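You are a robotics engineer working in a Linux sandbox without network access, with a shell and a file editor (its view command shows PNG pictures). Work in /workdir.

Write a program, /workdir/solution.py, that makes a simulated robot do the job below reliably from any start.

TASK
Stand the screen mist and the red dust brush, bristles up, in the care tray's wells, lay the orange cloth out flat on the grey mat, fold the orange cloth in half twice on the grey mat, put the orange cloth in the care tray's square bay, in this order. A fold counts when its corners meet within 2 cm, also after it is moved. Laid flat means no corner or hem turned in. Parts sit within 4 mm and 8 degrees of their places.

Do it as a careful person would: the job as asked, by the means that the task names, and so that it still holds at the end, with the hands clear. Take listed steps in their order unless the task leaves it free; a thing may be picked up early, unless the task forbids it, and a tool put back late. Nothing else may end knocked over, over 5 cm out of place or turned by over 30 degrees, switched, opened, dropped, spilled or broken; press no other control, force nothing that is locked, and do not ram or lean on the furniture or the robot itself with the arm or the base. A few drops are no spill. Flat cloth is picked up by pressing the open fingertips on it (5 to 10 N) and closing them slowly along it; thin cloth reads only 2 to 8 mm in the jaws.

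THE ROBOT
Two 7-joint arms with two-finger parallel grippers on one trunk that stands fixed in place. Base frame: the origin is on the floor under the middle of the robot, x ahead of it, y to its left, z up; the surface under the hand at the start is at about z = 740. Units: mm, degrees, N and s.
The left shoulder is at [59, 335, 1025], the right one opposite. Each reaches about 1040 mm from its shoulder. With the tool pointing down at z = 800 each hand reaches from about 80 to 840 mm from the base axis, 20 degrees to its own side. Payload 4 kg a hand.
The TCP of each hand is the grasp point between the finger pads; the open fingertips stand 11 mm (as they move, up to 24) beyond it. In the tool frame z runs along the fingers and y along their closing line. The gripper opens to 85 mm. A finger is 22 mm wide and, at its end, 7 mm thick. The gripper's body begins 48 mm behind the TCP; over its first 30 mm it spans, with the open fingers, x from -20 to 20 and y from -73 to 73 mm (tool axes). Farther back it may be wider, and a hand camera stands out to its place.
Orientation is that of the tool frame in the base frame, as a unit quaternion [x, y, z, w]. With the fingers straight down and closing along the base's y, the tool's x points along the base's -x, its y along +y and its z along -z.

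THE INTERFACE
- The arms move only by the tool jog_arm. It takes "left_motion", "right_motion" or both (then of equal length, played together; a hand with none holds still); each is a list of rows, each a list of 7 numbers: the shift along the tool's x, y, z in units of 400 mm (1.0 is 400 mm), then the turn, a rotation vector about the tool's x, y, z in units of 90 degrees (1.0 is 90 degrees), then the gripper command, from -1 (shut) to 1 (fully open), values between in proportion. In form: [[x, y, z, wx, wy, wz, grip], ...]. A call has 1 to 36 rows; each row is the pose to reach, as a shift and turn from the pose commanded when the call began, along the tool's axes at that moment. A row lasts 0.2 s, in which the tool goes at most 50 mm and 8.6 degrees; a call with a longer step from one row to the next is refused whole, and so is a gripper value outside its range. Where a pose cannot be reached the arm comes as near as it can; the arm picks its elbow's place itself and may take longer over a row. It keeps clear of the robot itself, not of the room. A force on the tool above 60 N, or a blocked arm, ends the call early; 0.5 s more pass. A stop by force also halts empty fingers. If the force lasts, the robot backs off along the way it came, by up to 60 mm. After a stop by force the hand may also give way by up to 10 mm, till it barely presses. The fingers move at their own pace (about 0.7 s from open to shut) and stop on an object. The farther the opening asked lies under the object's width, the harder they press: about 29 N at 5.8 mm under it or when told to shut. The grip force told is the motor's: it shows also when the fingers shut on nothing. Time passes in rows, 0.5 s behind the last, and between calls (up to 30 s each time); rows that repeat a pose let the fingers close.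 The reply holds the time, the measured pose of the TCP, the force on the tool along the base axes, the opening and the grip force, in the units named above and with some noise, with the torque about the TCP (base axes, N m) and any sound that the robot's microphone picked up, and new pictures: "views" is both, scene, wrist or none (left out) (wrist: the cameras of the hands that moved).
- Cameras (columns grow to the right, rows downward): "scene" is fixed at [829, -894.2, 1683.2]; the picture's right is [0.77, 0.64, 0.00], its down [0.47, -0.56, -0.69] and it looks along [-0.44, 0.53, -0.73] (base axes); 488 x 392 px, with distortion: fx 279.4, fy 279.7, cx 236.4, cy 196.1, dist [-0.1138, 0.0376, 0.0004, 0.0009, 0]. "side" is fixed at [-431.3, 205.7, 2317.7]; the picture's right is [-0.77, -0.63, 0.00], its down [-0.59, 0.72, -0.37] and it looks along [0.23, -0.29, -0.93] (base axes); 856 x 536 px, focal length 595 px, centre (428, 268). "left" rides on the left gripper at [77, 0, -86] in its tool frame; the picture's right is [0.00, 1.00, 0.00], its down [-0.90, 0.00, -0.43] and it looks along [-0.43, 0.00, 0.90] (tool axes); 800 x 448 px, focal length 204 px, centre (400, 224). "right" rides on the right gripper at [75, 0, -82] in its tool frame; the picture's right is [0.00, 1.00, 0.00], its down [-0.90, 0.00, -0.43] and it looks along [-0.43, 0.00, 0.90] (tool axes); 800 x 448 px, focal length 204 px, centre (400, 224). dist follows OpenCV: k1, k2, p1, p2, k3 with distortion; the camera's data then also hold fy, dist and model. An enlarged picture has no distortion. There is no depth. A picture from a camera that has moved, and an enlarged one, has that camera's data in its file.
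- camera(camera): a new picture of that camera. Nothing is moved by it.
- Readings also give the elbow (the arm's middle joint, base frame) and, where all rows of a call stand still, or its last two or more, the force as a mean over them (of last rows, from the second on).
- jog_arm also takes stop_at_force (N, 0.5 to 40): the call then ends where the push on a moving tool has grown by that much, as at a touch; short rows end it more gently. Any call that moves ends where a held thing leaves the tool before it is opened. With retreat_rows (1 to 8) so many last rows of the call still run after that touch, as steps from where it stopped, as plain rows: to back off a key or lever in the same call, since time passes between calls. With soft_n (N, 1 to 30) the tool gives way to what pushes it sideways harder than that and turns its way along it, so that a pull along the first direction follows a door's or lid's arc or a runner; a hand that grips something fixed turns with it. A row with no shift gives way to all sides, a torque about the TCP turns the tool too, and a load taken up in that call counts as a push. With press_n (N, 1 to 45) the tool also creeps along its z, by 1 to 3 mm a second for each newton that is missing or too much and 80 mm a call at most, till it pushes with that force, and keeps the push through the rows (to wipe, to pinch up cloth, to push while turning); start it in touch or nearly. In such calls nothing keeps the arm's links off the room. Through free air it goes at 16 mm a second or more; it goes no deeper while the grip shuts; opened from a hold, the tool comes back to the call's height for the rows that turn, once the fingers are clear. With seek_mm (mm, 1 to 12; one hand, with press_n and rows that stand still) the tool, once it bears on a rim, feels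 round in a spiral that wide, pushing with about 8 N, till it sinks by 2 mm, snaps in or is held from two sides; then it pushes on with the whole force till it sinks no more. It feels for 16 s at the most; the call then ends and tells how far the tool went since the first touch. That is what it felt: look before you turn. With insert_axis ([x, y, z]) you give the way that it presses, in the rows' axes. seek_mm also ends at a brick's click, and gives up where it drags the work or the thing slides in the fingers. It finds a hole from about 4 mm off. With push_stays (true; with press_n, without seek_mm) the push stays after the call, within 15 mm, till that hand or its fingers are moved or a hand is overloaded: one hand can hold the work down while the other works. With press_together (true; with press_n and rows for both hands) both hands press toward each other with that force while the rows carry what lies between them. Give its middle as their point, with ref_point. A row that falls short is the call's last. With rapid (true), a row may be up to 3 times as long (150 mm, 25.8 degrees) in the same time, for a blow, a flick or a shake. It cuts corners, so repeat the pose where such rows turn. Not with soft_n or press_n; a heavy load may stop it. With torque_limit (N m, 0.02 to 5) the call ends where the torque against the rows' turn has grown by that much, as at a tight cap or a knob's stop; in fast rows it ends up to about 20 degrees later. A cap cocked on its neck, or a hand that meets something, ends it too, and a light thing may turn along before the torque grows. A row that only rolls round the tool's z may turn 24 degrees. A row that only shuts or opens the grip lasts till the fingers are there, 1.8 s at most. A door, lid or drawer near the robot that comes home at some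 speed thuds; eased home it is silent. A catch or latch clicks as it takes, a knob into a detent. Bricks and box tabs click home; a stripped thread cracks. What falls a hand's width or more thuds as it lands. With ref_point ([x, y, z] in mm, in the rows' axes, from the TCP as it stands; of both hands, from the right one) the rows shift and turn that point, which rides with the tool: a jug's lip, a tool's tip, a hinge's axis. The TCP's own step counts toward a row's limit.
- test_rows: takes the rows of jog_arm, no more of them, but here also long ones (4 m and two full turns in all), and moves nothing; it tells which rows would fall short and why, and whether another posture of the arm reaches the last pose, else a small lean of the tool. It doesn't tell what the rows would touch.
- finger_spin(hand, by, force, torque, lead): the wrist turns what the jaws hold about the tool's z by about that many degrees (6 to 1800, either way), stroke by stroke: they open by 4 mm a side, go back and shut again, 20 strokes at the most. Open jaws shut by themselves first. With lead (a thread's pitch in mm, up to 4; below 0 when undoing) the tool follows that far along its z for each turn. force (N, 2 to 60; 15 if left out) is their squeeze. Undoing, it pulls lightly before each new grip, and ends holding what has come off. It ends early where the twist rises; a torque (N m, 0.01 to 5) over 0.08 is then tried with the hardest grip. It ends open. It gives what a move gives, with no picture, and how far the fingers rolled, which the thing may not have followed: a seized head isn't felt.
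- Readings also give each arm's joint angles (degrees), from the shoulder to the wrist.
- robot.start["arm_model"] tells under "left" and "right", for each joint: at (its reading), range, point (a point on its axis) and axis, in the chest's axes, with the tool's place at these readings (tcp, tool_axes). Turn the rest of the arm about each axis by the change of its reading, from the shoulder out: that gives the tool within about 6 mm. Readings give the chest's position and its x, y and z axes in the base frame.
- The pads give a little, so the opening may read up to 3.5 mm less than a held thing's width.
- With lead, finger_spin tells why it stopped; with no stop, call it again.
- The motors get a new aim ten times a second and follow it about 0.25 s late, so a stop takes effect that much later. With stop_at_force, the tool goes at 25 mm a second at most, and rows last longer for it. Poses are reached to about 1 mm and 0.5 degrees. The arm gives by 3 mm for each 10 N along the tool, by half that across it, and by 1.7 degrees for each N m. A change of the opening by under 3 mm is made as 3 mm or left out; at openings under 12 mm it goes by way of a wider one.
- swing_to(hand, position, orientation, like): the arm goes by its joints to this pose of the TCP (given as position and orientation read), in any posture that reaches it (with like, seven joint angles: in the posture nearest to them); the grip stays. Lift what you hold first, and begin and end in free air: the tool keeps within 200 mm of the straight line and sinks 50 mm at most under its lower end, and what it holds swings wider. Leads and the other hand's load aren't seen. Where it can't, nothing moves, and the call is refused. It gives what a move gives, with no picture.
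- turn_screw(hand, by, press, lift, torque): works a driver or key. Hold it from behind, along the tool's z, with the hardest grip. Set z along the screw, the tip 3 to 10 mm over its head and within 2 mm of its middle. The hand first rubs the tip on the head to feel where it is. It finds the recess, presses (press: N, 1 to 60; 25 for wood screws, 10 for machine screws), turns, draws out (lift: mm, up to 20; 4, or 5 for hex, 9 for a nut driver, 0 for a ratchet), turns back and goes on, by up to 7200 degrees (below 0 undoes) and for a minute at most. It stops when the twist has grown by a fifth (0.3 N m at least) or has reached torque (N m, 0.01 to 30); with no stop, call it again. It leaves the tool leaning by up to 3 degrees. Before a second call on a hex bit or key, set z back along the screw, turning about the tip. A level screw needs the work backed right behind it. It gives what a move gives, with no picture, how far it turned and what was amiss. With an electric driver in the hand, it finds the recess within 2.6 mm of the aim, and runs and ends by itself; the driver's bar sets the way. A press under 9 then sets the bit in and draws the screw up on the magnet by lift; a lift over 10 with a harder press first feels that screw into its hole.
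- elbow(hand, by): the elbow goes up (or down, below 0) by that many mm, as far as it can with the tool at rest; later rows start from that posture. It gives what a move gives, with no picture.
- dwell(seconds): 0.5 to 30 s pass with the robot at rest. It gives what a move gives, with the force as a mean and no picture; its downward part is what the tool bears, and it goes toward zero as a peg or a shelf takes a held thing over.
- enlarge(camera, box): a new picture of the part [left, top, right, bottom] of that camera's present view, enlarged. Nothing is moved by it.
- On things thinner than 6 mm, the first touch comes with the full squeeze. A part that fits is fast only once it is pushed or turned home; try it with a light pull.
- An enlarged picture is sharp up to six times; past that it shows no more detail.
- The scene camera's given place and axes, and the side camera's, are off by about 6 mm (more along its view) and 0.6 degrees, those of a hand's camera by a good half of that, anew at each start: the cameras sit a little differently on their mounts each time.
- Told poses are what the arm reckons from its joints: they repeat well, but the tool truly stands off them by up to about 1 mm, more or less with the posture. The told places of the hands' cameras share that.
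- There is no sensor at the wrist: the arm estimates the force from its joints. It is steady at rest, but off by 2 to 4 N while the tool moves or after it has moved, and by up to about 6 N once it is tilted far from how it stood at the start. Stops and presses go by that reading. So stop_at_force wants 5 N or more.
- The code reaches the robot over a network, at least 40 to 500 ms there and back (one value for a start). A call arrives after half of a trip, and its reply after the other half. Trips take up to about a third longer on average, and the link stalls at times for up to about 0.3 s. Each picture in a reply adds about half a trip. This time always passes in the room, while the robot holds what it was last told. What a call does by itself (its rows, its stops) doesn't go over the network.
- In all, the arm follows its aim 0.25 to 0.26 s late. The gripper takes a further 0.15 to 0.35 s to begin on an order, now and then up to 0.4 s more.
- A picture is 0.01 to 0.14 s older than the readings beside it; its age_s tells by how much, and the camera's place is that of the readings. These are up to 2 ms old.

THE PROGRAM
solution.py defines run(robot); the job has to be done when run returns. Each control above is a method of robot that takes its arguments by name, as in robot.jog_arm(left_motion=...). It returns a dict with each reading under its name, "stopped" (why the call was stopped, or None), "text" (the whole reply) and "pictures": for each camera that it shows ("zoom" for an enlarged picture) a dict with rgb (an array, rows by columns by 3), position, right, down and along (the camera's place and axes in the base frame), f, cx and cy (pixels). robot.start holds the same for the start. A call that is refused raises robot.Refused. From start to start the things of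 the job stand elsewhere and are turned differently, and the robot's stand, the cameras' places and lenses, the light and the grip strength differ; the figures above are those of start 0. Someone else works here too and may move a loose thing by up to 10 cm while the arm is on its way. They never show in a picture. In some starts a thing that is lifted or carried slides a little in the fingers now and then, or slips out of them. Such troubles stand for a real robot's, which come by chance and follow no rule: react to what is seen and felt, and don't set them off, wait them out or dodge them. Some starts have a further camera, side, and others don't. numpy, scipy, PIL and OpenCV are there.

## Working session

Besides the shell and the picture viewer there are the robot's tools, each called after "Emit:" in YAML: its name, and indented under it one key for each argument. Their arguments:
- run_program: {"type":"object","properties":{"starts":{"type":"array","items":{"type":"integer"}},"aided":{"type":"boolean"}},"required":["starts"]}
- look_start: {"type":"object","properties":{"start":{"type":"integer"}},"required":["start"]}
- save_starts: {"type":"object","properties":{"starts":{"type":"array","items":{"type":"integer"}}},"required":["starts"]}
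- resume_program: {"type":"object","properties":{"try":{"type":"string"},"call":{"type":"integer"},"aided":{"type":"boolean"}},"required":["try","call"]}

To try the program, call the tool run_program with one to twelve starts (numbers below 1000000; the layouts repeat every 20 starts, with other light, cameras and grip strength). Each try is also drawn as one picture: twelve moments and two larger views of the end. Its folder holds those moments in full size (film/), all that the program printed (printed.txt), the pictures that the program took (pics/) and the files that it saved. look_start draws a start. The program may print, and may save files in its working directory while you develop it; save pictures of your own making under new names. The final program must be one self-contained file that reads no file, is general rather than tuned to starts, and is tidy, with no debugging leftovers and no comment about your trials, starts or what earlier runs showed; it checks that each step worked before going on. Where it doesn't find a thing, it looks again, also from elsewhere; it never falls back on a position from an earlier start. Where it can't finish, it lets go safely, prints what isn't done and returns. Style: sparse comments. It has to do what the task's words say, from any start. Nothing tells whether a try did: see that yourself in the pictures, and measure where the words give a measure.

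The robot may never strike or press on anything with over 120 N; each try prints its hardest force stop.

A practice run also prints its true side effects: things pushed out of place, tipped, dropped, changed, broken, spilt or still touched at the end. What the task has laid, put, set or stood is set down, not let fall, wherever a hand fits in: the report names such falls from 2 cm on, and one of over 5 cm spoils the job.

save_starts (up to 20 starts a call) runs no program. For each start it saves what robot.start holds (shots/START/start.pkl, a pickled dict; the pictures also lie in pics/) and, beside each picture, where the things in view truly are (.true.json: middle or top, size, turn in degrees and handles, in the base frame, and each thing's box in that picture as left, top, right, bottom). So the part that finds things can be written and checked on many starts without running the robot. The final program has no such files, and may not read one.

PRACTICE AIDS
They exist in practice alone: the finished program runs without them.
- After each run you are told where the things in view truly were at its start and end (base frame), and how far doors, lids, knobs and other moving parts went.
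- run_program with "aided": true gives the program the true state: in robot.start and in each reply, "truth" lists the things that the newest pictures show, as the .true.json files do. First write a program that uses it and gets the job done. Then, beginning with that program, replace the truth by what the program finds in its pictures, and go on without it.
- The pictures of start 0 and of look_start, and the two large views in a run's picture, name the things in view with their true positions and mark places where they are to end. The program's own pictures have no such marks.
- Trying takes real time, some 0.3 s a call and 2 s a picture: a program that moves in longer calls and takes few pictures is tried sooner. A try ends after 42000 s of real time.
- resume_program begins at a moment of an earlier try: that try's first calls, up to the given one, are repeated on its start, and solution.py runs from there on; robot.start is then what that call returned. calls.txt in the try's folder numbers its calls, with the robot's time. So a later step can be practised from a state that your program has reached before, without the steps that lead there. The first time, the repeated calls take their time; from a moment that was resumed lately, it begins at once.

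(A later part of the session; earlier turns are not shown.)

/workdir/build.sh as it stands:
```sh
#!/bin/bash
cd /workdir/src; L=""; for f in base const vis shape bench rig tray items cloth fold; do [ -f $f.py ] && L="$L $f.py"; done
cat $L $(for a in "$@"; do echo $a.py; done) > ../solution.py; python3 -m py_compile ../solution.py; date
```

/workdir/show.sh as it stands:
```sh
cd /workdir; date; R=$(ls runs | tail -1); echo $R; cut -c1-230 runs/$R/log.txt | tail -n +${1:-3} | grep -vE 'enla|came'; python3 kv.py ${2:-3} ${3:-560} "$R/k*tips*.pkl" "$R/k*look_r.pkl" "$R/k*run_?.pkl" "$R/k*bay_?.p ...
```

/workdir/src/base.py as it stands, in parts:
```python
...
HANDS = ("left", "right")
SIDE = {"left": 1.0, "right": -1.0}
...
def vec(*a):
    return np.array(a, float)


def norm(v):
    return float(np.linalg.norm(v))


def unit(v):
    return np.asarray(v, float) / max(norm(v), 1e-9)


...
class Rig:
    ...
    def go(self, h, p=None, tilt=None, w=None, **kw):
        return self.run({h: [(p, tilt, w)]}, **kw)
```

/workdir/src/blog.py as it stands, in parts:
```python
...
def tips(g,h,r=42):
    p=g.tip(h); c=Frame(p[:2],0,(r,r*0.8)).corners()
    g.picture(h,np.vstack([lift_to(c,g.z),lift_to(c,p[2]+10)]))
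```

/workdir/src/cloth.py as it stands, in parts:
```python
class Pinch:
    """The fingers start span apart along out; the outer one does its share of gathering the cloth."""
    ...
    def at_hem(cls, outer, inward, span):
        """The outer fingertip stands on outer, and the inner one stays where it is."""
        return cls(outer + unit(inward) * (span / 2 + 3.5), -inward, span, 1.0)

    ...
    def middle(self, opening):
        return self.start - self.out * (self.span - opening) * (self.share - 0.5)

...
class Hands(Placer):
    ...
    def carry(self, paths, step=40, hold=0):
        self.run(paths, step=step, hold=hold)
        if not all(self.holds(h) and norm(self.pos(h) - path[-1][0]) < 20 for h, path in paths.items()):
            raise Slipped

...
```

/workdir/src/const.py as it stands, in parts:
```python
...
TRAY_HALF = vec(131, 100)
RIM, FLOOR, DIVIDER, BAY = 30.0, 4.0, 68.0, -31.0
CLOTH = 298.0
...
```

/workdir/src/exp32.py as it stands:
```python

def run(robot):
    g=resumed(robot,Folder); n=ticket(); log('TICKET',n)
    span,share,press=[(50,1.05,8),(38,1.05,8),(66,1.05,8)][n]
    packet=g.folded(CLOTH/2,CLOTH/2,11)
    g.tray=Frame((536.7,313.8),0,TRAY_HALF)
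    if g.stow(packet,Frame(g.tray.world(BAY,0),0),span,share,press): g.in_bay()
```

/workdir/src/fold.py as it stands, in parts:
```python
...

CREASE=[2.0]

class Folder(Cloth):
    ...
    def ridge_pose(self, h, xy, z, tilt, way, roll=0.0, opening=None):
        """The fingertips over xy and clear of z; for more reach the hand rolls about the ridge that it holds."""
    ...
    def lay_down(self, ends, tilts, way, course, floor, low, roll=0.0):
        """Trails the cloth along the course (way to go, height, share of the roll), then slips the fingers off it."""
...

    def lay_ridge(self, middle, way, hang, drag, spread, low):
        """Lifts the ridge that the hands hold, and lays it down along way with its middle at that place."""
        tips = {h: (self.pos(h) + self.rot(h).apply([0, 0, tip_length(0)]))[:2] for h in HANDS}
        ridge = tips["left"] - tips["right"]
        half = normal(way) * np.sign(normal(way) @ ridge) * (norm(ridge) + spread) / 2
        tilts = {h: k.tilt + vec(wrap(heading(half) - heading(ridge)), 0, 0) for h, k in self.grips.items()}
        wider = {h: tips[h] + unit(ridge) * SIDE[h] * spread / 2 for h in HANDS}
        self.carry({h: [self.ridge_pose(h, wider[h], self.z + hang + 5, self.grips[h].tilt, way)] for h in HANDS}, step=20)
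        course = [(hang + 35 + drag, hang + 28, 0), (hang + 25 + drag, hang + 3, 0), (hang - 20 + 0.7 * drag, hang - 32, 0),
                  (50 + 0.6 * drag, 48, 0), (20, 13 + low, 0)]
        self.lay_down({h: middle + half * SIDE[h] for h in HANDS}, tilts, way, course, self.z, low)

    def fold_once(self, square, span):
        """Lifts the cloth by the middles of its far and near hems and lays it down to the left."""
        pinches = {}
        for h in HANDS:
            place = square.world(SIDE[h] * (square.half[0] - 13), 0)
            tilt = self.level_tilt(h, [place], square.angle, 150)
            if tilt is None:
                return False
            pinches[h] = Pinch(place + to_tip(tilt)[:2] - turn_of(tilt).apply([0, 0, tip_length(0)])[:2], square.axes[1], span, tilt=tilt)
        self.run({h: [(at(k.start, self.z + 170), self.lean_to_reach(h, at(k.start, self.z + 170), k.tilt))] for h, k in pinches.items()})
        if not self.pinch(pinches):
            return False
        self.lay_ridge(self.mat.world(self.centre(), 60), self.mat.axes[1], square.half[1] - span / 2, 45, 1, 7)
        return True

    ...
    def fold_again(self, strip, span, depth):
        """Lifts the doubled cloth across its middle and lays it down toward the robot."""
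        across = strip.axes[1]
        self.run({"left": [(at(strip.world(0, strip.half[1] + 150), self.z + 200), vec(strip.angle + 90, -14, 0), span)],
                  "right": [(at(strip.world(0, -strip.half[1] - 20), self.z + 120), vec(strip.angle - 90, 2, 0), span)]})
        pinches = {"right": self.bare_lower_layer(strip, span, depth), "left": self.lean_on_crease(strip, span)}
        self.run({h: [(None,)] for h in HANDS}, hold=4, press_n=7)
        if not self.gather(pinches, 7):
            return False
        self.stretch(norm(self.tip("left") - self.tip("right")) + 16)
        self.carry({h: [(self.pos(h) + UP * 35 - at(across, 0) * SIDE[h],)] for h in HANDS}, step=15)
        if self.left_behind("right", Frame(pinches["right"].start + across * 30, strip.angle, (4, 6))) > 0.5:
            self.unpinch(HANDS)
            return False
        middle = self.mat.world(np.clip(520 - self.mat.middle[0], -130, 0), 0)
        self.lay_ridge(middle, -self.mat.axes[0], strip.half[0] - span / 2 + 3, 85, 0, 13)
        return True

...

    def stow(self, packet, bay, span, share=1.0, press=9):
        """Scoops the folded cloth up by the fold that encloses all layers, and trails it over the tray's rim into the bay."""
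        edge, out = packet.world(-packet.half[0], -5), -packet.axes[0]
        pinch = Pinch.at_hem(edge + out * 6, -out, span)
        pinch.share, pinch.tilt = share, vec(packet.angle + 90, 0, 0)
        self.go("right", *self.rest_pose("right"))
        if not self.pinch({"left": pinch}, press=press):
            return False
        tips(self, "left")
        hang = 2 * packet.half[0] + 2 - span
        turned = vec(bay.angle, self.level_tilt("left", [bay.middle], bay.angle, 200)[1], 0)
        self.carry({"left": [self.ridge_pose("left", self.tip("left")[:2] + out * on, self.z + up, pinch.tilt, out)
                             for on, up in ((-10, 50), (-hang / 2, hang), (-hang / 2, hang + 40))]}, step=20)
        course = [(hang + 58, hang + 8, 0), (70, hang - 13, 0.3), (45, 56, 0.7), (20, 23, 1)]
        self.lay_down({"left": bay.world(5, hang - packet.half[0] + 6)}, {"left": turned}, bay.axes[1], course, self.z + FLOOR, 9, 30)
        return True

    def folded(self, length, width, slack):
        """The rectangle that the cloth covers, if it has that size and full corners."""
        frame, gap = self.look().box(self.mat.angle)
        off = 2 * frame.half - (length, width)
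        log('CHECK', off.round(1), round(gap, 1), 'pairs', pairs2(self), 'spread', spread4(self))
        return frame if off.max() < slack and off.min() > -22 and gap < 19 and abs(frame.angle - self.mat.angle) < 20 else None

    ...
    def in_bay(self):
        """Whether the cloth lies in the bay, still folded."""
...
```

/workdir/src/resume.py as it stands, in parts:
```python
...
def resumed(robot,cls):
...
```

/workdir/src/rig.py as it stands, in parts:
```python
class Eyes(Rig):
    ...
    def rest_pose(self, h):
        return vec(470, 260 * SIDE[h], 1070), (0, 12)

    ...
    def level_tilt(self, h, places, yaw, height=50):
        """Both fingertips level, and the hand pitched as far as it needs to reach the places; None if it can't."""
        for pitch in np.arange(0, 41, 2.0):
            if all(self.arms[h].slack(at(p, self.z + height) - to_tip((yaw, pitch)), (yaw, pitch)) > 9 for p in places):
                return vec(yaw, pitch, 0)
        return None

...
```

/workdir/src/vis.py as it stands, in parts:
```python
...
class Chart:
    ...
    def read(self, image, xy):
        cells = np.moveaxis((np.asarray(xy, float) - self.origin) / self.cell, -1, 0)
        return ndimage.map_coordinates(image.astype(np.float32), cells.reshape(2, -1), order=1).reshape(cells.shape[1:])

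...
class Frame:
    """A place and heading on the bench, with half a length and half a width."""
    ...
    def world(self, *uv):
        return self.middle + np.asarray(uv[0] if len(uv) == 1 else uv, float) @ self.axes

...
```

View /workdir/tmp/a.png

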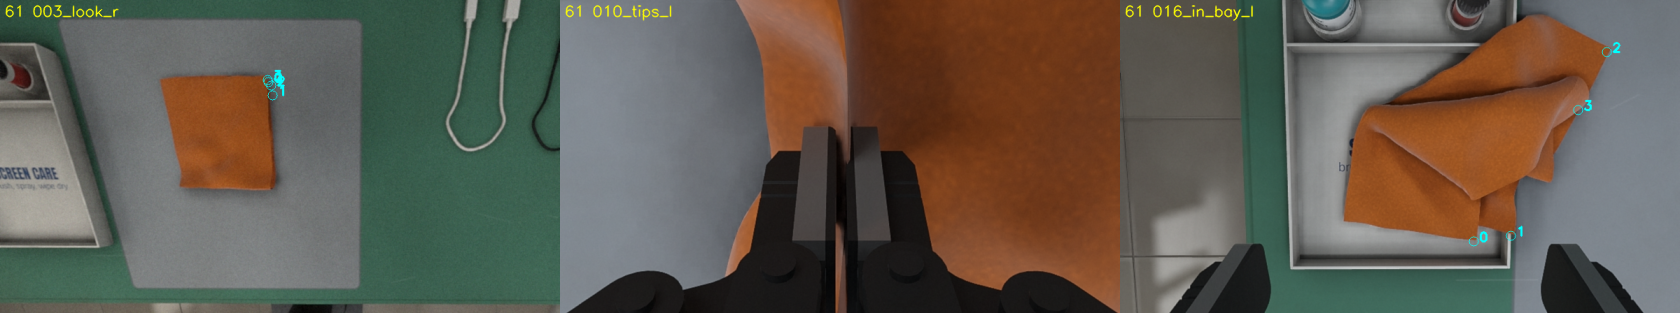

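```bash
cd /workdir; python3 - <<'E'
s=open('src/fold.py').read()
a=s.index('    def stow'); b=s.index('    def folded')
new='''    def stow(self, packet, bay, span, share=1.0, press=9):
        """Scoops the folded cloth up by its creased side and draws it low over the tray's rim into the bay."""
        edge, out = packet.world(0, packet.half[1]), packet.axes[1]
        pinch = Pinch.at_hem(edge + out * 6, -out, span)
        pinch.share, pinch.tilt = share, self.level_tilt("left", [pinch.start, pinch.end], packet.angle)
        self.go("right", *self.rest_pose("right"))
        if not self.pinch({"left": pinch}, press=press):
            return False
        tips(self, "left")
        end = bay.world(0, packet.half[1] + 8 - span)
        tilt, way = vec(bay.angle, self.level_tilt("left", [end], bay.angle, 80)[1], 0), bay.axes[1]
        for back, height in ((185, 40), (145, 66), (100, 66)):
            self.carry({"left": [self.ridge_pose("left", end - way * back, self.z + height, tilt, way)]}, step=15)
        self.lay_down({"left": end}, {"left": tilt}, way, [(75, 52, 0.2), (45, 36, 0.7), (20, 20, 1)], self.z + FLOOR, 9, 30)
        return True

'''
s=s[:a]+new+s[b:]
open('src/fold.py','w').write(s)
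E
sed -i 's/span,share,press=.*/span,share,press=[(52,1.0,9),(52,1.1,9),(66,1.05,8)][n]/' src/exp32.py; echo 0 > tmp/counter; ./build.sh dev resume blog exp32 guard
```

```text
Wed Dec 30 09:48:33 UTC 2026
```

Emit:
resume_program:
  try: "065_start61"
  call: 154
  aided: true

```text
start 61: the program ran to its end; ended at 336 s after 18 calls; force stops 0; side effects: none; picture: runs/067_start61/film.png
truly, at the start (base frame, mm): screen mist middle [346.0, 287.0, 785.0], turned -65.0 degrees; red dust brush middle [365.0, 223.0, 768.0], turned 102.0 degrees; orange cloth middle [401.0, -263.0, 764.0], its own corners [[405.0, -269.0, 740.0], [388.0, -363.0, 741.0], [408.0, -234.0, 778.0], [436.0, -170.0, 741.0]], 23% lying open; grey mat top [518.0, 5.0, 740.0], turned -90.0 degrees; care tray's square bay top [507.0, 315.0, 744.0], turned -90.0 degrees; care tray middle [538.0, 315.0, 755.0], turned -90.0 degrees; white charging lead middle [617.0, -360.0, 742.0]
truly, at the end (base frame, mm): screen mist middle [637.0, 373.0, 789.0], turned -65.0 degrees; red dust brush middle [637.0, 256.0, 772.0], turned 102.0 degrees; orange cloth middle [508.0, 264.0, 758.0], its own corners [[572.0, 236.0, 760.0], [484.0, 141.0, 741.0], [490.0, 142.0, 742.0], [574.0, 235.0, 759.0]], 28% lying open; grey mat top [518.0, 5.0, 740.0], turned -90.0 degrees; care tray's square bay top [507.0, 315.0, 744.0], turned -90.0 degrees; care tray middle [538.0, 315.0, 755.0], turned -90.0 degrees; white charging lead middle [617.0, -360.0, 742.0]; small flat plug middle [716.0, -334.0, 744.0], turned -90.0 degrees; black charging lead middle [618.0, -484.0, 742.0]; wide plug middle [717.0, -386.0, 744.0], turned -90.0 degrees
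```

```bash
cd /workdir; ./show.sh 7 3 560
```

```text
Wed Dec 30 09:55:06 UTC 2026
067_start61
OPEN 24/26 box [53, 4] 0 [74.2, 74.5] gap 9.0 fill 0.970
CHECK [-0.6 -0. ] 9.0 pairs [2, 12] spread 17
#4 310.6s/24 jog_ stow | r [470,-261,1070] [0,12,0] w85.1 F[1,1,1] C[[641,-64,744],[626,-67,741],[638,-66,741],[643,-63,744]] 0.26
   PINCH left start [570, 59] out 89 span 52 share 1.0 tilt [0, 0, 0]
#5 312.9s/30 jog_ touch_down<pinch | l [570,60,811] [0,0,0] w52.2 F[-1,-1,-2] C[[641,-64,744],[626,-67,741],[638,-66,741],[643,-63,744]] 0.26
#6 314.2s/37 jog_ touch_down<pinch | l [570,59,766] [0,0,0] w52.2 F[-1,0,0] C[[641,-64,744],[626,-67,741],[638,-66,741],[643,-63,744]] 0.26
#7 315.9s/60 jog_ pinch<stow | l [570,57,762] [0,0,-1] w52.9 F[-2,1,8] T-0.39 r-0.7 C[[641,-64,744],[626,-67,741],[638,-66,741],[643,-63,744]] 0.26
#8 319.0s/124 jog_ gather<pinch | l [572,35,766] [0,0,0] w5.9 F[-1,5,10] T-0.34 r-0.0 C[[638,-72,745],[626,-67,741],[638,-66,741],[643,-64,746]] 0.25
#9 320.3s/149 jog_ gather<pinch | l [570,33,781] [0,0,0] w4.4 F[0,-1,-2] C[[630,-80,744],[626,-67,741],[638,-66,741],[640,-68,746]] 0.26
>> pinch True
#11 323.4s/202 jog_ carry<stow | l [505,159,804] [0,0,0] w4.4 F[0,-1,-1] C[[589,71,743],[558,-30,741],[563,-27,742],[595,75,743]] 0.26
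#12 324.9s/225 jog_ carry<stow | l [506,200,832] [0,0,0] w4.4 F[-2,0,-1] C[[578,114,743],[528,13,741],[533,15,741],[584,118,744]] 0.25
#13 326.2s/243 jog_ carry<stow | l [506,243,831] [0,0,0] w4.4 F[-1,-1,0] C[[574,151,743],[512,52,741],[518,53,741],[580,156,744]] 0.26
#14 327.5s/265 jog_ carry<lay_down | l [506,272,821] [0,0,-6] w4.8 F[-1,0,0] C[[573,169,744],[502,71,741],[507,72,741],[577,170,744]] 0.27
#15 329.5s/300 jog_ carry<lay_down | l [505,356,778] [0,0,-30] w4.4 F[1,-1,2] C[[572,235,761],[484,140,741],[490,142,742],[574,235,760]] 0.27
#16 332.7s/324 jog_ lay_down<stow | l [505,401,842] [0,0,-30] w40.3 F[0,-2,1] C[[572,236,760],[484,141,741],[490,142,742],[574,235,759]] 0.28
>> stow True
#17 335.8s/334 jog_ in_bay | l [475,314,1000] [0,20,0] w85.1 F[0,2,0] C[[572,236,760],[484,141,741],[490,142,742],[574,235,759]] 0.28
BAY [ 3.1 61.8] 51.1 [10, -61] spread 131 [[66, -78, 16], [-22, -173, -3], [-16, -172, -2], [68, -79, 15]]
```

View /workdir/tmp/a.png

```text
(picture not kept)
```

```bash
cd /workdir; python3 - <<'E'
s=open('src/fold.py').read()
a=s.index('    def stow'); b=s.index('    def folded')
new='''    def stow(self, packet, bay, span):
        """Scoops the folded cloth up by its closed corner and draws it low over the tray's rim into the bay."""
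        out = unit(packet.axes[1] - packet.axes[0])
        pinch = Pinch.at_hem(packet.world(-packet.half[0], packet.half[1]) + out * 3, -out, span)
        pinch.tilt = vec(packet.angle + 45, 0, 0)
        self.go("right", *self.rest_pose("right"))
        if not self.pinch({"left": pinch}):
            return False
        for u, v, height, yaw, pitch in TOW:
            self.carry({"left": [self.ridge_pose("left", bay.world(u, v), self.z + height, vec(bay.angle + yaw, pitch, 0), out)]}, step=20)
        way = unit(bay.axes[0] + bay.axes[1])
        self.lay_down({"left": bay.world(40, 40)}, {"left": vec(bay.angle - 45, 15, 0)}, way, [(30, 26, 0)], self.z + FLOOR, 9)
        return True

'''
s=s[:a]+new+s[b:]
s=s.replace("CREASE=[2.0]","CREASE=[-3.0]\nTOW = ((-122, -290, 22, 20, 0), (-122, -170, 40, 5, 0), (-95, -100, 62, -10, 5), (-60, -45, 62, -25, 10), (-15, 0, 48, -40, 15))")
s=s.replace("middle = self.mat.world(np.clip(520 - self.mat.middle[0], -130, 0), 0)\n        self.lay_ridge(middle,","self.lay_ridge(self.mat.world(-145, -90),")
open('src/fold.py','w').write(s)
E
cat > src/exp33.py <<'E'

def run(robot):
    g=resumed(robot,Folder)
    strip=Frame((517.5,8),1.3,(149.8,74))
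    if g.fold_again(strip,46,5.5):
        packet=g.folded(CLOTH/2,CLOTH/2,14)
        if packet:
            g.tray=Frame((536.7,313.8),0,TRAY_HALF)
            if g.stow(packet,Frame(g.tray.world(BAY,0),0),52): g.in_bay()
E
./build.sh dev resume blog exp33 guard
```

```text
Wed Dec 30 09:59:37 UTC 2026
```

Emit:
resume_program:
  try: "052_start61"
  call: 131
  aided: true

```text
start 61: the program ran to its end; ended at 339 s after 38 calls; force stops 0; side effects: none; picture: runs/068_start61/film.png
truly, at the start (base frame, mm): screen mist middle [346.0, 287.0, 785.0], turned -65.0 degrees; red dust brush middle [365.0, 223.0, 768.0], turned 102.0 degrees; orange cloth middle [401.0, -263.0, 764.0], its own corners [[405.0, -269.0, 740.0], [388.0, -363.0, 741.0], [408.0, -234.0, 778.0], [436.0, -170.0, 741.0]], 23% lying open; grey mat top [518.0, 5.0, 740.0], turned -90.0 degrees; care tray's square bay top [507.0, 315.0, 744.0], turned -90.0 degrees; care tray middle [538.0, 315.0, 755.0], turned -90.0 degrees; white charging lead middle [617.0, -360.0, 742.0]
truly, at the end (base frame, mm): screen mist middle [637.0, 373.0, 789.0], turned -65.0 degrees; red dust brush middle [637.0, 256.0, 772.0], turned 102.0 degrees; orange cloth middle [514.0, 295.0, 747.0], its own corners [[466.0, 221.0, 766.0], [456.0, 219.0, 759.0], [462.0, 219.0, 764.0], [472.0, 217.0, 771.0]], 27% lying open; grey mat top [518.0, 5.0, 740.0], turned -90.0 degrees; care tray's square bay top [507.0, 315.0, 744.0], turned -90.0 degrees; care tray middle [538.0, 315.0, 755.0], turned -90.0 degrees; white charging lead middle [617.0, -360.0, 742.0]; small flat plug middle [716.0, -334.0, 744.0], turned -90.0 degrees; black charging lead middle [618.0, -484.0,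 742.0]; wide plug middle [717.0, -386.0, 744.0], turned -90.0 degrees
```

```bash
cd /workdir; ./show.sh 9 3 560
```

```text
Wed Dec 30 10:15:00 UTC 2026
068_start61
#7 276.7s/149 jog_ lean_on_crease<fold_again | l [516,77,784] [92,-14,0] w46.2 F[-2,-1,1] C[[664,-62,742],[373,-66,745],[367,-64,741],[666,-62,741]] 0.51
#9 278.1s/164 jog_ lean_on_crease<fold_again | l [515,76,769] [92,-14,0] w46.2 F[-1,0,1] C[[664,-62,742],[373,-66,745],[367,-64,741],[666,-62,741]] 0.51
#10 279.9s/180 jog_ fold_again | l [516,74,764] [92,-14,0] w46.6 F[-2,2,6] T-0.51 r0.1 | r [520,-59,764] [-88,-22,0] w45.9 F[-2,-1,8] T0.13 r0.0 C[[664,-62,742],[373,-66,745],[367,-64,741],[666,-62,741]] 0.51
#11 289.8s/290 jog_ gather<fold_again | l [517,73,767] [91,-14,0] w1.9 F[0,0,7] T0.03 r0.1 | r [520,-59,767] [-89,-22,0] w3.3 F[0,1,6] T0.03 r0.2 C[[646,-58,744],[393,-63,744],[388,-64,741],[646,-60,744]] 0.44
#12 291.1s/308 jog_ gather<fold_again | l [515,74,783] [91,-14,0] w1.9 F[0,-1,-1] | r [518,-59,783] [-89,-22,0] w3.3 F[0,1,0] C[[645,-58,744],[394,-63,746],[390,-64,741],[645,-60,743]] 0.44
#13 292.7s/329 jog_ stretch<fold_again | l [515,76,784] [91,-14,0] w1.9 F[0,-3,0] | r [519,-61,783] [-88,-23,0] w3.3 F[0,2,1] C[[644,-58,743],[395,-63,745],[391,-64,741],[645,-60,743]] 0.44 STOP stopped in row 4 (left hand): the f
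>> stretch 143.51
#14 294.0s/343 jog_ carry<fold_again | l [515,75,818] [92,-14,0] w1.9 F[-1,-2,0] | r [519,-61,819] [-88,-22,0] w3.3 F[0,2,0] C[[630,-58,743],[412,-65,743],[407,-66,741],[631,-60,742]] 0.41
>> left_behind 0.0
#16 296.1s/373 jog_ carry<lay_ridge | l [516,76,902] [91,-14,0] w1.9 F[0,-2,-1] | r [518,-60,901] [-89,-22,0] w3.3 F[0,1,1] C[[530,-54,750],[505,-63,758],[513,-63,746],[527,-57,746]] 0.09
#17 298.2s/399 jog_ carry<lay_down | l [624,-20,925] [90,-14,0] w1.9 F[0,-2,0] | r [623,-156,925] [-90,-22,0] w3.3 F[0,2,0] C[[627,-149,773],[609,-158,781],[616,-158,769],[626,-152,769]] 0.08
#18 302.6s/470 jog_ carry<lay_down | l [373,-20,781] [90,-14,0] w1.9 F[2,-2,3] | r [374,-155,780] [-90,-22,0] w3.3 F[1,1,2] C[[501,-150,746],[485,-153,741],[498,-151,742],[502,-149,746]] 0.23
#19 306.0s/497 jog_ lay_down<lay_ridge | l [322,-21,831] [90,-14,0] w49.6 F[0,0,-1] | r [323,-155,832] [-90,-22,0] w50.3 F[0,1,0] C[[499,-151,746],[485,-153,741],[497,-151,741],[501,-149,746]] 0.26
>> fold_again True
#20 309.6s/508 jog_ look<_lk | l [428,144,1060] [0,8,0] w85.1 F[-2,0,-1] | r [429,-187,1060] [0,8,0] w85.1 F[1,1,0] C[[499,-151,746],[485,-153,741],[497,-151,741],[501,-149,746]] 0.26
OPEN 24/26 box [-96, -86] 3 [77.0, 73.8] gap 11.3 fill 0.969
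CHECK [ 5.  -1.3] 11.3 pairs [2, 12] spread 17
#23 311.6s/514 jog_ stow | r [470,-260,1071] [0,12,0] w85.1 F[1,2,1] C[[499,-151,746],[485,-153,741],[497,-151,741],[501,-149,746]] 0.26
   PINCH left start [360, -30] out 138 span 52 share 1.0 tilt [48, 0, 0]
#24 313.7s/520 jog_ touch_down<pinch | l [359,-30,812] [48,0,0] w52.5 F[0,0,0] C[[499,-151,746],[485,-153,741],[497,-151,741],[501,-149,746]] 0.26
#25 315.0s/528 jog_ touch_down<pinch | l [360,-30,765] [48,0,0] w52.5 F[-1,1,1] C[[499,-151,746],[485,-153,741],[497,-151,741],[501,-149,746]] 0.26
#26 316.7s/548 jog_ pinch<stow | l [361,-32,762] [48,0,-1] w52.9 F[0,1,8] T-0.48 r-0.5 C[[498,-151,746],[485,-153,741],[497,-151,741],[501,-149,746]] 0.27
#27 319.8s/608 jog_ gather<pinch | l [379,-47,766] [48,0,0] w5.2 F[-5,3,8] T-0.39 r0.1 C[[496,-151,745],[485,-153,741],[497,-151,741],[501,-149,745]] 0.24
#28 321.7s/644 jog_ gather<pinch | l [380,-48,782] [48,0,0] w2.2 F[0,0,-2] C[[496,-151,746],[485,-153,741],[497,-151,741],[501,-149,746]] 0.24
>> pinch True
#29 323.3s/674 jog_ carry<stow | l [384,24,787] [20,0,0] w2.2 F[-1,-2,0] C[[457,-115,746],[447,-123,741],[456,-119,741],[462,-116,746]] 0.25
#30 325.4s/714 jog_ carry<stow | l [384,144,806] [5,0,0] w2.2 F[0,-1,0] C[[420,-4,745],[407,-11,741],[417,-9,741],[425,-7,745]] 0.24
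#31 327.1s/744 jog_ carry<stow | l [409,214,827] [-10,5,0] w2.2 F[0,0,0] C[[418,73,745],[404,69,741],[414,68,741],[422,69,744]] 0.22
#32 328.6s/767 jog_ carry<stow | l [442,270,828] [-25,10,0] w2.2 F[-2,-1,-1] C[[428,123,744],[414,121,741],[424,119,741],[431,118,743]] 0.22
#33 330.1s/795 jog_ carry<stow | l [486,318,816] [-40,15,0] w2.2 F[-1,0,0] C[[439,173,758],[428,178,741],[436,176,741],[444,174,743]] 0.24
#34 331.4s/817 jog_ carry<lay_down | l [520,338,796] [-45,15,0] w2.2 F[-1,-2,1] C[[454,210,783],[446,207,778],[453,206,782],[460,206,788]] 0.23
#35 332.5s/832 jog_ carry<lay_down | l [542,358,780] [-45,15,0] w2.2 F[-1,-2,2] C[[466,220,766],[456,219,760],[462,219,765],[471,217,771]] 0.25
#36 336.0s/858 jog_ lay_down<stow | l [577,393,832] [-45,15,0] w50.0 F[0,0,0] C[[466,221,766],[456,219,759],[462,219,764],[472,217,771]] 0.27
>> stow True
#37 338.3s/862 jog_ in_bay | l [475,314,1002] [0,20,0] w85.1 F[-2,0,-1] C[[466,221,766],[456,219,759],[462,219,764],[472,217,771]] 0.27
BAY [6.9 2.1] 14.5 [14, -19] spread 20 [[-40, -93, 22], [-50, -95, 15], [-44, -95, 20], [-34, -97, 27]]
```

View /workdir/tmp/a.png

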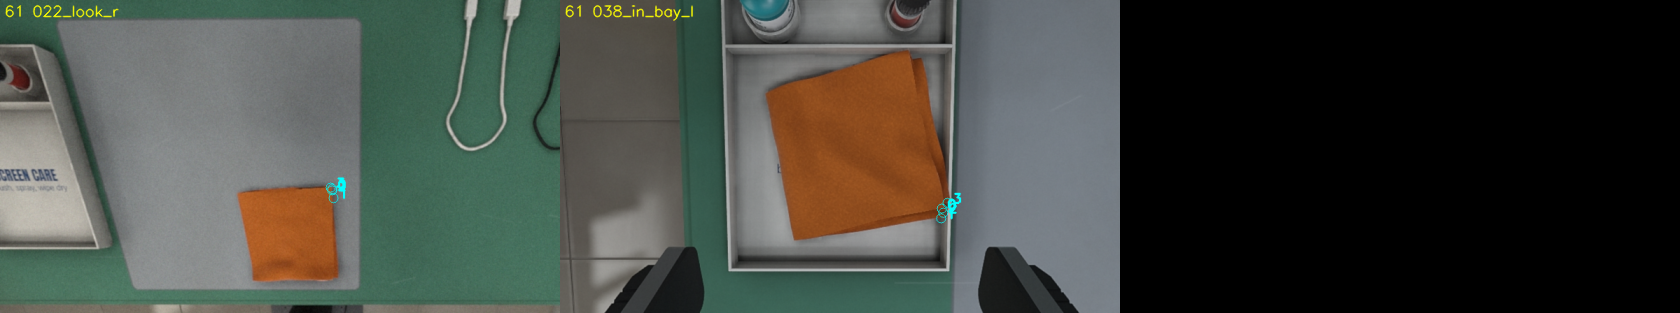

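```bash
cd /workdir; python3 - <<'E'
s=open('src/fold.py').read()
s=s.replace("TOW = ((-122, -290, 22, 20, 0), (-122, -170, 40, 5, 0), (-95, -100, 62, -10, 5), (-60, -45, 62, -25, 10), (-15, 0, 48, -40, 15))",
"TOW = ((-128, -290, 22, 20, 0), (-126, -170, 40, 5, 0), (-110, -90, 62, -5, 5), (-88, -25, 62, -15, 10), (-45, 22, 50, -30, 15))")
s=s.replace("bay.world(40, 40)","bay.world(35, 54)").replace("[(30, 26, 0)]","[(12, 22, 0)]")
s=s.replace("def lay_ridge(self, middle, way, hang, drag, spread, low):","def lay_ridge(self, middle, way, hang, drag, low, roll):")
s=s.replace("(norm(ridge) + spread) / 2","norm(ridge) / 2")
s=s.replace("""        wider = {h: tips[h] + unit(ridge) * SIDE[h] * spread / 2 for h in HANDS}
""","").replace("wider[h]","tips[h]")
s=s.replace("(50 + 0.6 * drag, 48, 0), (20, 13 + low, 0)]","(50 + 0.6 * drag, 48, 0.6), (20, 13 + low, 1)]").replace("course, self.z, low)","course, self.z, low, roll)")
s=s.replace("span / 2, 45, 1, 7)","span / 2, 45, 7, 0)").replace("+ 3, 85, 0, 13)","+ 3, 85, 11, ROLL[0])").replace("CREASE=[-3.0]","CREASE=[-3.0]; ROLL=[25]")
open('src/fold.py','w').write(s)
E
python3 story.py 052 2>/dev/null | grep -A60 -E "start(65|68|70|60|64)" | cut -c1-900 | head -70; grep -n "STOP" runs/052_start63/log.txt | cut -c1-260 | grep -v stretch
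```

```text
33:#30 55.2s/162 jog_ bring<lower | l [733,275,801] [0,8,0] w36.9 F[-1,0,1] I[736,274,790] t0 STOP stopped in row 17 (left hand): the force on the tool changed by as muc
58:#49 81.0s/251 jog_ bring<lower | l [734,158,790] [0,8,0] w24.7 F[-2,-1,0] I[737,157,772] t0 STOP stopped in row 12 (left hand): the force on the tool changed by as muc
127:#96 176.3s/1169 jog_ gather<pinch | l [756,16,778] [-81,18,0] w2.3 F[-2,-1,-1] | r [653,-216,780] [-71,0,0] w2.1 F[-2,-4,1] C[[742,21,741],[652,-150,744],[645,-244,745],[634,-102,741]] 0.36 STOP stopped in row 3 (right hand): the held thing left the tool; 
180:#132 245.9s/1696 jog_ gather<pinch | l [559,62,780] [-92,0,0] w2.1 F[0,0,-2] | r [527,-209,781] [53,0,0] w0.0 F[-1,-2,-2] C[[552,72,741],[776,4,764],[718,-250,741],[494,-196,761]] 0.8 STOP stopped in row 3 (right hand): the held thing left the tool; the co
275:#197 373.1s/2709 jog_ carry<lay_flat | l [549,39,765] [-90,0,0] w2.1 F[1,-1,0] | r [550,-230,766] [90,0,0] w2.1 F[-1,-1,0] C[[779,45,741],[531,50,740],[533,-241,740],[779,-245,741]] 0.83 STOP stopped in row 18 (left hand): the force on the tool passed its 
```

```bash
cd /workdir; cat story.py; python3 story.py 052 | cut -c1-1100; sed -n 268,282p runs/052_start63/log.txt | cut -c1-250
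```

```text
import sys,re,glob
run=sys.argv[1]
for d in sorted(glob.glob(f'runs/{run}_start*'),key=lambda f:int(f.split('start')[1])):
    if len(sys.argv)>2 and d.split('start')[1] not in sys.argv[2:]: continue
    out=[];pend=[];n=0
    for l in open(d+'/log.txt'):
        l=l.strip()
        m=re.match(r'#(\d+)',l)
        if m: n=m[1]
        if l.startswith('VAR'): out.append(l)
        elif l.startswith('PINCH'): w=l.split(); pend.append(w[1][0]+str(int(float(l.split('span')[1].split()[0]))))
        elif l.startswith('>> pinch'): out.append('/'.join(pend)+('+' if 'True' in l else '-')+f'@{n}'); pend=[]
        elif l.startswith('>>'):
            w=l.split()
            if w[1] in('trail','lay_away','recover','smooth'): out.append(w[1].upper())
            elif w[1]=='stretch': out.append('<'+w[2]+'>')
            elif w[-1]!='None': out.append(f'[{w[1]} {w[-1][0] if len(w)>2 else ""}]')
        elif '!!' in l: out.append('!'+n+'('+re.sub(r'.*\(row \d+: ','',l.split('!!')[1])[:22]+')')
        elif 'STOP' in l and 'held thing' not in l and 'stretch' not in l: out.append('STOP'+n)
        elif not m and re.match('(?!TRAY|LOCATED|AT GRIP|SEATED)[A-Z]{3}',l): out.append(l.split(' box')[0].replace('OPEN ','o')[:60])
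    print(d.split('start')[1]+':',' '.join(out))
60: STOP30 SHORT -0.4 MIST DONE STOP49 SHORT -0.3 BRUSH DONE o21/27 r51+@62 TRAIL o35/37 l51+@71 <269.92> LAY_AWAY o60/63 r51+@83 <281.27> LAY_AWAY [turn_over ] [open_up ] o81/84 l51/r51+@96 <277.62> o85/90 o87/91 o90/94 SMOOTH o90/94 o91/95 SMOOTH l51/r51+@140 <282.34> RECOVER o32/41 l51/r51-@159 o30/38 l66/r66+@167 <236.0> LAY_AWAY o23/27 o23/27 [turn_over ] o25/28 r51+@187 TRAIL GIVEUP cap
61: STOP30 SHORT -0.2 MIST DONE STOP49 SHORT -0.2 BRUSH DONE o20/23 r51+@62 TRAIL o37/39 l51+@71 <308.52> LAY_AWAY o55/56 r51+@83 <247.37> LAY_AWAY [turn_over ] [open_up ] o71/75 l51/r51+@96 <281.23> o87/91 o96/99 o97/100 SMOOTH [spread ] l46/r46+@127 [fold_once T] o48/51 CHECK [ 1.9 -1.2] 5.9 pairs [1, 5] spread 300 [fold_again F] o45/48 CHECK [-6.9  4.9] 17.7 pairs [5, 3] spread 294 <147.3> [left_behind 0] [fold_again T] o23/27 CHECK [-1.7 -1.8] 8.5 pairs [3, 14] spread 17 l52+@174 [left_behind 0] [stow T] BAY [ 2.2 -1.7] 9.8 [-1, -6] spread 31 [[71, -60, 2], [54, - ALL DONE
62: STOP30 SHORT -0.1 MIST DONE STOP49 SHORT 0.2 BRUSH DONE o23/26 r51+@62 TRAIL o49/52 l51+@71 <326.08> LAY_AWAY o50/53 r51+@83 <240.94> LAY_AWAY [turn_over ] [open_up ] o75/79 l51/r51+@96 <279.74> o89/92 o95/100 o96/100 SMOOTH [spread ] l46/r46+@127 [fold_once T] o48/51 CHECK [-1.5  1.8] 5.4 pairs [4, 1] spread 299 [fold_again F] o44/47 CHECK [-11.1   5.5] 19.6 pairs [7, 2] spread 290 o44/47 l51/r51+@156 <313.71> LAY_AWAY o57/59 r51+@168 <300.32> LAY_AWAY [turn_over ] o34/36 l51/r51+@181 <214.65> LAY_AWAY o65/67 [turn_over ] o66/69 l51/r51+@198 <268.99> o74/79 l51/r51+@214 <251.45> LAY_AWAY GIVEUP cap
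63: STOP30 SHORT -0.1 MIST DONE STOP49 SHORT -0.1 BRUSH DONE o19/22 r51+@62 TRAIL o34/36 l51+@71 <238.8> LAY_AWAY o42/45 r51+@83 <234.07> LAY_AWAY [turn_over ] [open_up ] o38/42 l51/r51+@96 <319.33> LAY_AWAY o37/39 o37/39 [turn_over ] o37/40 l51/r51+@115 <238.96> LAY_AWAY o82/84 [turn_over ] o86/88 l51/r51-@134 o77/80 l66/r66+@142 <305.85> LAY_AWAY o68/68 [turn_over ] o68/70 l51/r51+@159 <273.26> LAY_AWAY o80/82 [turn_over ] o82/85 l51/r51+@176 <267.42> LAY_AWAY o84/84 [turn_over ] o84/87 l51/r51+@193 <280.48> STOP197 o93/95 o98/100 o98/100 SMOOTH [spread ] l46/r46+@224 [fold_once T] GIVEUP cap
64: STOP30 SHORT -0.3 MIST DONE STOP49 SHORT -0.3 BRUSH DONE o20/22 r51+@62 TRAIL o36/37 l51+@71 <213.79> LAY_AWAY o35/39 r51+@83 <281.92> LAY_AWAY [turn_over ] [open_up ] o32/34 l51/r51+@96 <316.79> LAY_AWAY o45/47 r51+@108 <235.55> LAY_AWAY [turn_over ] o68/70 l51/r51+@121 <243.57> LAY_AWAY o71/73 [turn_over ] o72/75 l51/r51+@138 <251.79> o71/75 l51/r51+@154 <245.56> LAY_AWAY o74/76 [turn_over ] o74/76 l51/r51+@171 <273.29> o79/82 o84/86 o84/87 SMOOTH o84/87 o84/88 SMOOTH l51/r51+@215 <289.32> o88/90 GIVEUP cap
65: STOP30 SHORT -0.5 MIST DONE STOP49 SHORT -0.0 BRUSH DONE o20/23 r51+@62 TRAIL o30/32 l51+@71 <210.74> LAY_AWAY o27/30 o27/30 [turn_over ] [open_up ] o29/32 r51+@91 TRAIL o32/36 l51+@100 <223.64> LAY_AWAY o40/42 o40/42 [turn_over ] [open_up ] o40/43 l51/r51+@119 <239.97> LAY_AWAY o58/60 r51+@131 <234.43> LAY_AWAY [turn_over ] o69/72 l51/r51+@144 <239.88> LAY_AWAY o71/74 [turn_over ] o72/77 l51/r51+@161 <263.18> o74/79 l51/r51-@179 o69/73 l66/r66+@187 <235.65> LAY_AWAY o62/63 [turn_over ] o65/69 l51/r51+@204 <280.15> GIVEUP cap
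66: STOP30 SHORT -0.5 MIST DONE STOP49 SHORT -0.2 BRUSH DONE o22/24 r51+@62 TRAIL o29/31 l51+@71 <270.83> LAY_AWAY o58/60 r51+@83 <283.0> LAY_AWAY [turn_over ] [open_up ] o62/65 l51/r51+@96 <287.99> LAY_AWAY o71/73 [turn_over ] o73/76 l51/r51+@113 <275.91> o87/91 o91/95 o91/96 SMOOTH o96/100 o98/100 SMOOTH [spread ] l46/r46+@158 [fold_once T] o48/51 CHECK [-1.6  0.8] 4.7 pairs [1, 1] spread 299 [fold_again F] o42/45 CHECK [-15.7   2.7] 24.3 pairs [6, 13] spread 286 o42/45 l51/r51+@187 <309.25> LAY_AWAY o61/62 [turn_over ] o63/67 l51/r51+@204 <272.9> GIVEUP cap
67: STOP30 SHORT -0.2 MIST DONE STOP49 SHORT -0.3 BRUSH DONE o27/28 r51+@62 TRAIL o30/32 l51+@71 <198.54> LAY_AWAY o57/59 [turn_over ] [open_up ] o59/60 l51/r51+@88 <272.36> LAY_AWAY o75/75 [turn_over ] o75/78 l51/r51+@105 <269.28> LAY_AWAY o81/83 [turn_over ] o81/84 l51/r51+@122 <281.94> o90/96 o96/100 o97/100 SMOOTH [spread ] l46/r46+@153 [fold_once T] o49/53 CHECK [1.1 0.3] 5.0 pairs [13, 5] spread 301 [fold_again F] o43/46 CHECK [-7.   2.6] 24.0 pairs [33, 2] spread 295 o43/46 l51/r51+@182 <303.65> LAY_AWAY GIVEUP cap
68: STOP30 SHORT -0.1 MIST DONE STOP49 SHORT -0.0 BRUSH DONE o22/24 r51+@62 TRAIL o32/33 l51+@71 <265.69> LAY_AWAY o36/40 o36/40 [turn_over ] [open_up ] o37/40 l51/r51+@90 <207.97> LAY_AWAY o66/68 [turn_over ] o67/70 l51/r51+@107 <266.71> LAY_AWAY o73/75 [turn_over ] o75/79 l51/r51+@124 <256.06> LAY_AWAY o72/74 [turn_over ] o72/76 l51/r51+@141 <270.06> o82/86 o85/89 o86/91 SMOOTH o86/90 o88/91 SMOOTH l51/r51+@185 <283.66> LAY_AWAY o86/87 [turn_over ] o85/89 l51/r51+@202 <277.44> o88/94 o87/92 o90/93 SMOOTH GIVEUP cap
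69: STOP30 SHORT 4.3 STOP31 SOUGHT 4.5 MIST DONE STOP50 SHORT 10.8 STOP51 SOUGHT -1.1 BRUSH DONE o20/25 r51+@64 TRAIL o38/40 l51+@73 <296.27> LAY_AWAY o37/39 r51+@85 <258.27> LAY_AWAY [turn_over ] [open_up ] o78/82 l51/r51+@98 <267.25> LAY_AWAY o75/77 [turn_over ] o74/77 l51/r51+@115 <274.9> o93/99 o97/100 o97/100 SMOOTH [spread ] l46/r46+@146 [fold_once T] o48/51 CHECK [ 0.9 -1. ] 4.7 pairs [1, 1] spread 300 <142.18> [left_behind 0] [fold_again T] o28/31 CHECK [51.4 30. ] 54.3 pairs [34, 7] spread 128 o28/31 r51+@179 TRAIL o34/38 l51+@188 <304.47> LAY_AWAY o43/45 r51+@200 <241.83> LAY_AWAY [turn_over ] [open_up ] o75/78 l51/r51+@213 <277.28> GIVEUP cap
70: STOP30 SHORT -0.2 MIST DONE STOP49 SHORT -0.3 BRUSH DONE o19/24 r51+@62 TRAIL o36/37 o36/37 o36/37 o36/37 [open_up ] o35/39 l51/r51+@82 <217.7> LAY_AWAY o43/45 r51+@94 <248.22> LAY_AWAY [turn_over ] o63/66 l51/r51+@107 <241.08> LAY_AWAY o80/81 [turn_over ] o82/85 l51/r51+@124 <273.84> o80/84 o83/88 o90/95 SMOOTH o90/95 o92/97 SMOOTH l51/r51+@168 <266.2> LAY_AWAY o82/86 [turn_over ] o83/88 l51/r51+@185 <281.58> o91/94 o93/98 o94/99 SMOOTH o96/100 o97/100 SMOOTH [spread ] l46/r46+@230 [fold_once T] GIVEUP cap
74: STOP30 SHORT 0.3 MIST DONE STOP49 SHORT -0.0 BRUSH DONE o19/22 r51+@62 TRAIL o29/31 l51+@71 <324.91> LAY_AWAY o46/49 r51+@83 <229.62> LAY_AWAY [turn_over ] [open_up ] o76/80 l51/r51+@96 <278.02> LAY_AWAY o81/85 [turn_over ] o82/86 l51/r51+@113 <279.81> o90/96 o98/100 o98/100 SMOOTH [spread ] l46/r46+@144 [fold_once T] o49/52 CHECK [ 5.8 -0.5] 17.1 pairs [4, 5] spread 303 <141.49> [left_behind 0] [fold_again T] o31/33 CHECK [28.7 50.9] 43.4 pairs [23, 98] spread 150 o31/33 r51+@177 TRAIL o46/47 l51+@186 <364.63> LAY_AWAY GIVEUP cap
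#192 359.7s/2548 jog_ gather<pinch | l [566,40,765] [-95,0,0] w2.1 F[-6,-1,10] T0.00 r-0.1 | r [555,-231,766] [84,0,0] w2.1 F[-8,-2,10] T-0.21 r0.4 C[[729,39,743],[549,52,740],[534,-241,740],[753,-223,764]] 0.76
#193 360.9s/2562 jog_ gather<pinch | l [568,42,779] [-95,0,0] w2.1 F[-1,-2,-2] | r [557,-232,781] [84,0,0] w2.1 F[-1,-1,0] C[[729,39,743],[557,53,741],[546,-243,741],[753,-223,764]] 0.73
>> pinch True
#194 363.8s/2589 jog_ carry<lay_flat | l [557,43,1056] [-90,0,0] w2.1 F[0,0,-2] | r [556,-231,1056] [90,0,0] w2.1 F[-2,0,0] C[[566,46,792],[552,53,1014],[547,-243,1015],[550,-235,796]] 0.09
#195 365.2s/2605 jog_ stretch<lay_flat | l [556,46,1057] [-90,0,0] w2.1 F[-1,-3,-2] | r [556,-234,1056] [90,0,0] w2.1 F[-2,1,0] C[[565,45,792],[551,54,1014],[547,-245,1016],[544,-235,797]] 0.08 STOP stopped in row 4 (left hand): the force on the tool
>> stretch 280.48
#196 368.6s/2651 jog_ carry<lay_flat | l [844,38,1034] [-85,15,35] w2.1 F[0,1,-2] | r [846,-227,1035] [89,4,-30] w2.1 F[-4,-2,0] C[[880,45,783],[868,37,996],[863,-235,995],[861,-236,785]] 0.16
#197 373.1s/2709 jog_ carry<lay_flat | l [549,39,765] [-90,0,0] w2.1 F[1,-1,0] | r [550,-230,766] [90,0,0] w2.1 F[-1,-1,0] C[[779,45,741],[531,50,740],[533,-241,740],[779,-245,741]] 0.83 STOP stopped in row 18 (left hand): the force on the tool passe
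#198 373.9s/2716 jog_ unpinch<lay_flat | l [549,40,766] [-90,0,0] w2.1 F[1,-1,-1] | r [550,-230,766] [90,0,0] w2.1 F[-1,-1,0] C[[779,45,741],[531,50,740],[533,-241,740],[779,-245,741]] 0.83
#199 375.2s/2730 jog_ unpinch<lay_flat | l [549,39,765] [-90,0,0] w2.1 F[-2,0,6] T-0.05 r0.2 | r [550,-230,765] [90,0,0] w2.1 F[-3,-2,6] T-0.27 r-0.1 C[[779,45,741],[531,50,740],[533,-241,740],[779,-245,741]] 0.83
#200 378.7s/2756 jog_ unpinch<lay_flat | l [510,39,760] [-90,0,1] w56.7 F[-1,0,4] T0.38 r0.7 | r [511,-230,760] [90,0,0] w57.2 F[1,-2,3] T-0.36 r-0.5 C[[779,45,741],[484,49,741],[493,-239,741],[779,-245,741]] 0.95
#201 379.6s/2759 jog_ unpinch<lay_flat | l [509,39,788] [-90,0,0] w56.4 F[0,-1,-2] | r [509,-230,788] [90,0,0] w56.4 F[-2,-1,-1] C[[779,45,741],[484,49,741],[493,-239,741],[779,-245,741]] 0.95
>> lay_flat None
#202 383.2s/2765 jog_ look<_lk | l [528,45,1059] [0,8,0] w85.3 F[0,1,-2] | r [529,-285,1059] [0,8,0] w85.3 F[-3,-2,1] C[[779,45,741],[484,49,741],[493,-239,741],[779,-245,741]] 0.95
#203 Nones/2766 enla look<_lk C[[779,45,741],[484,49,741],[493,-239,741],[779,-245,741]] 0.95
```

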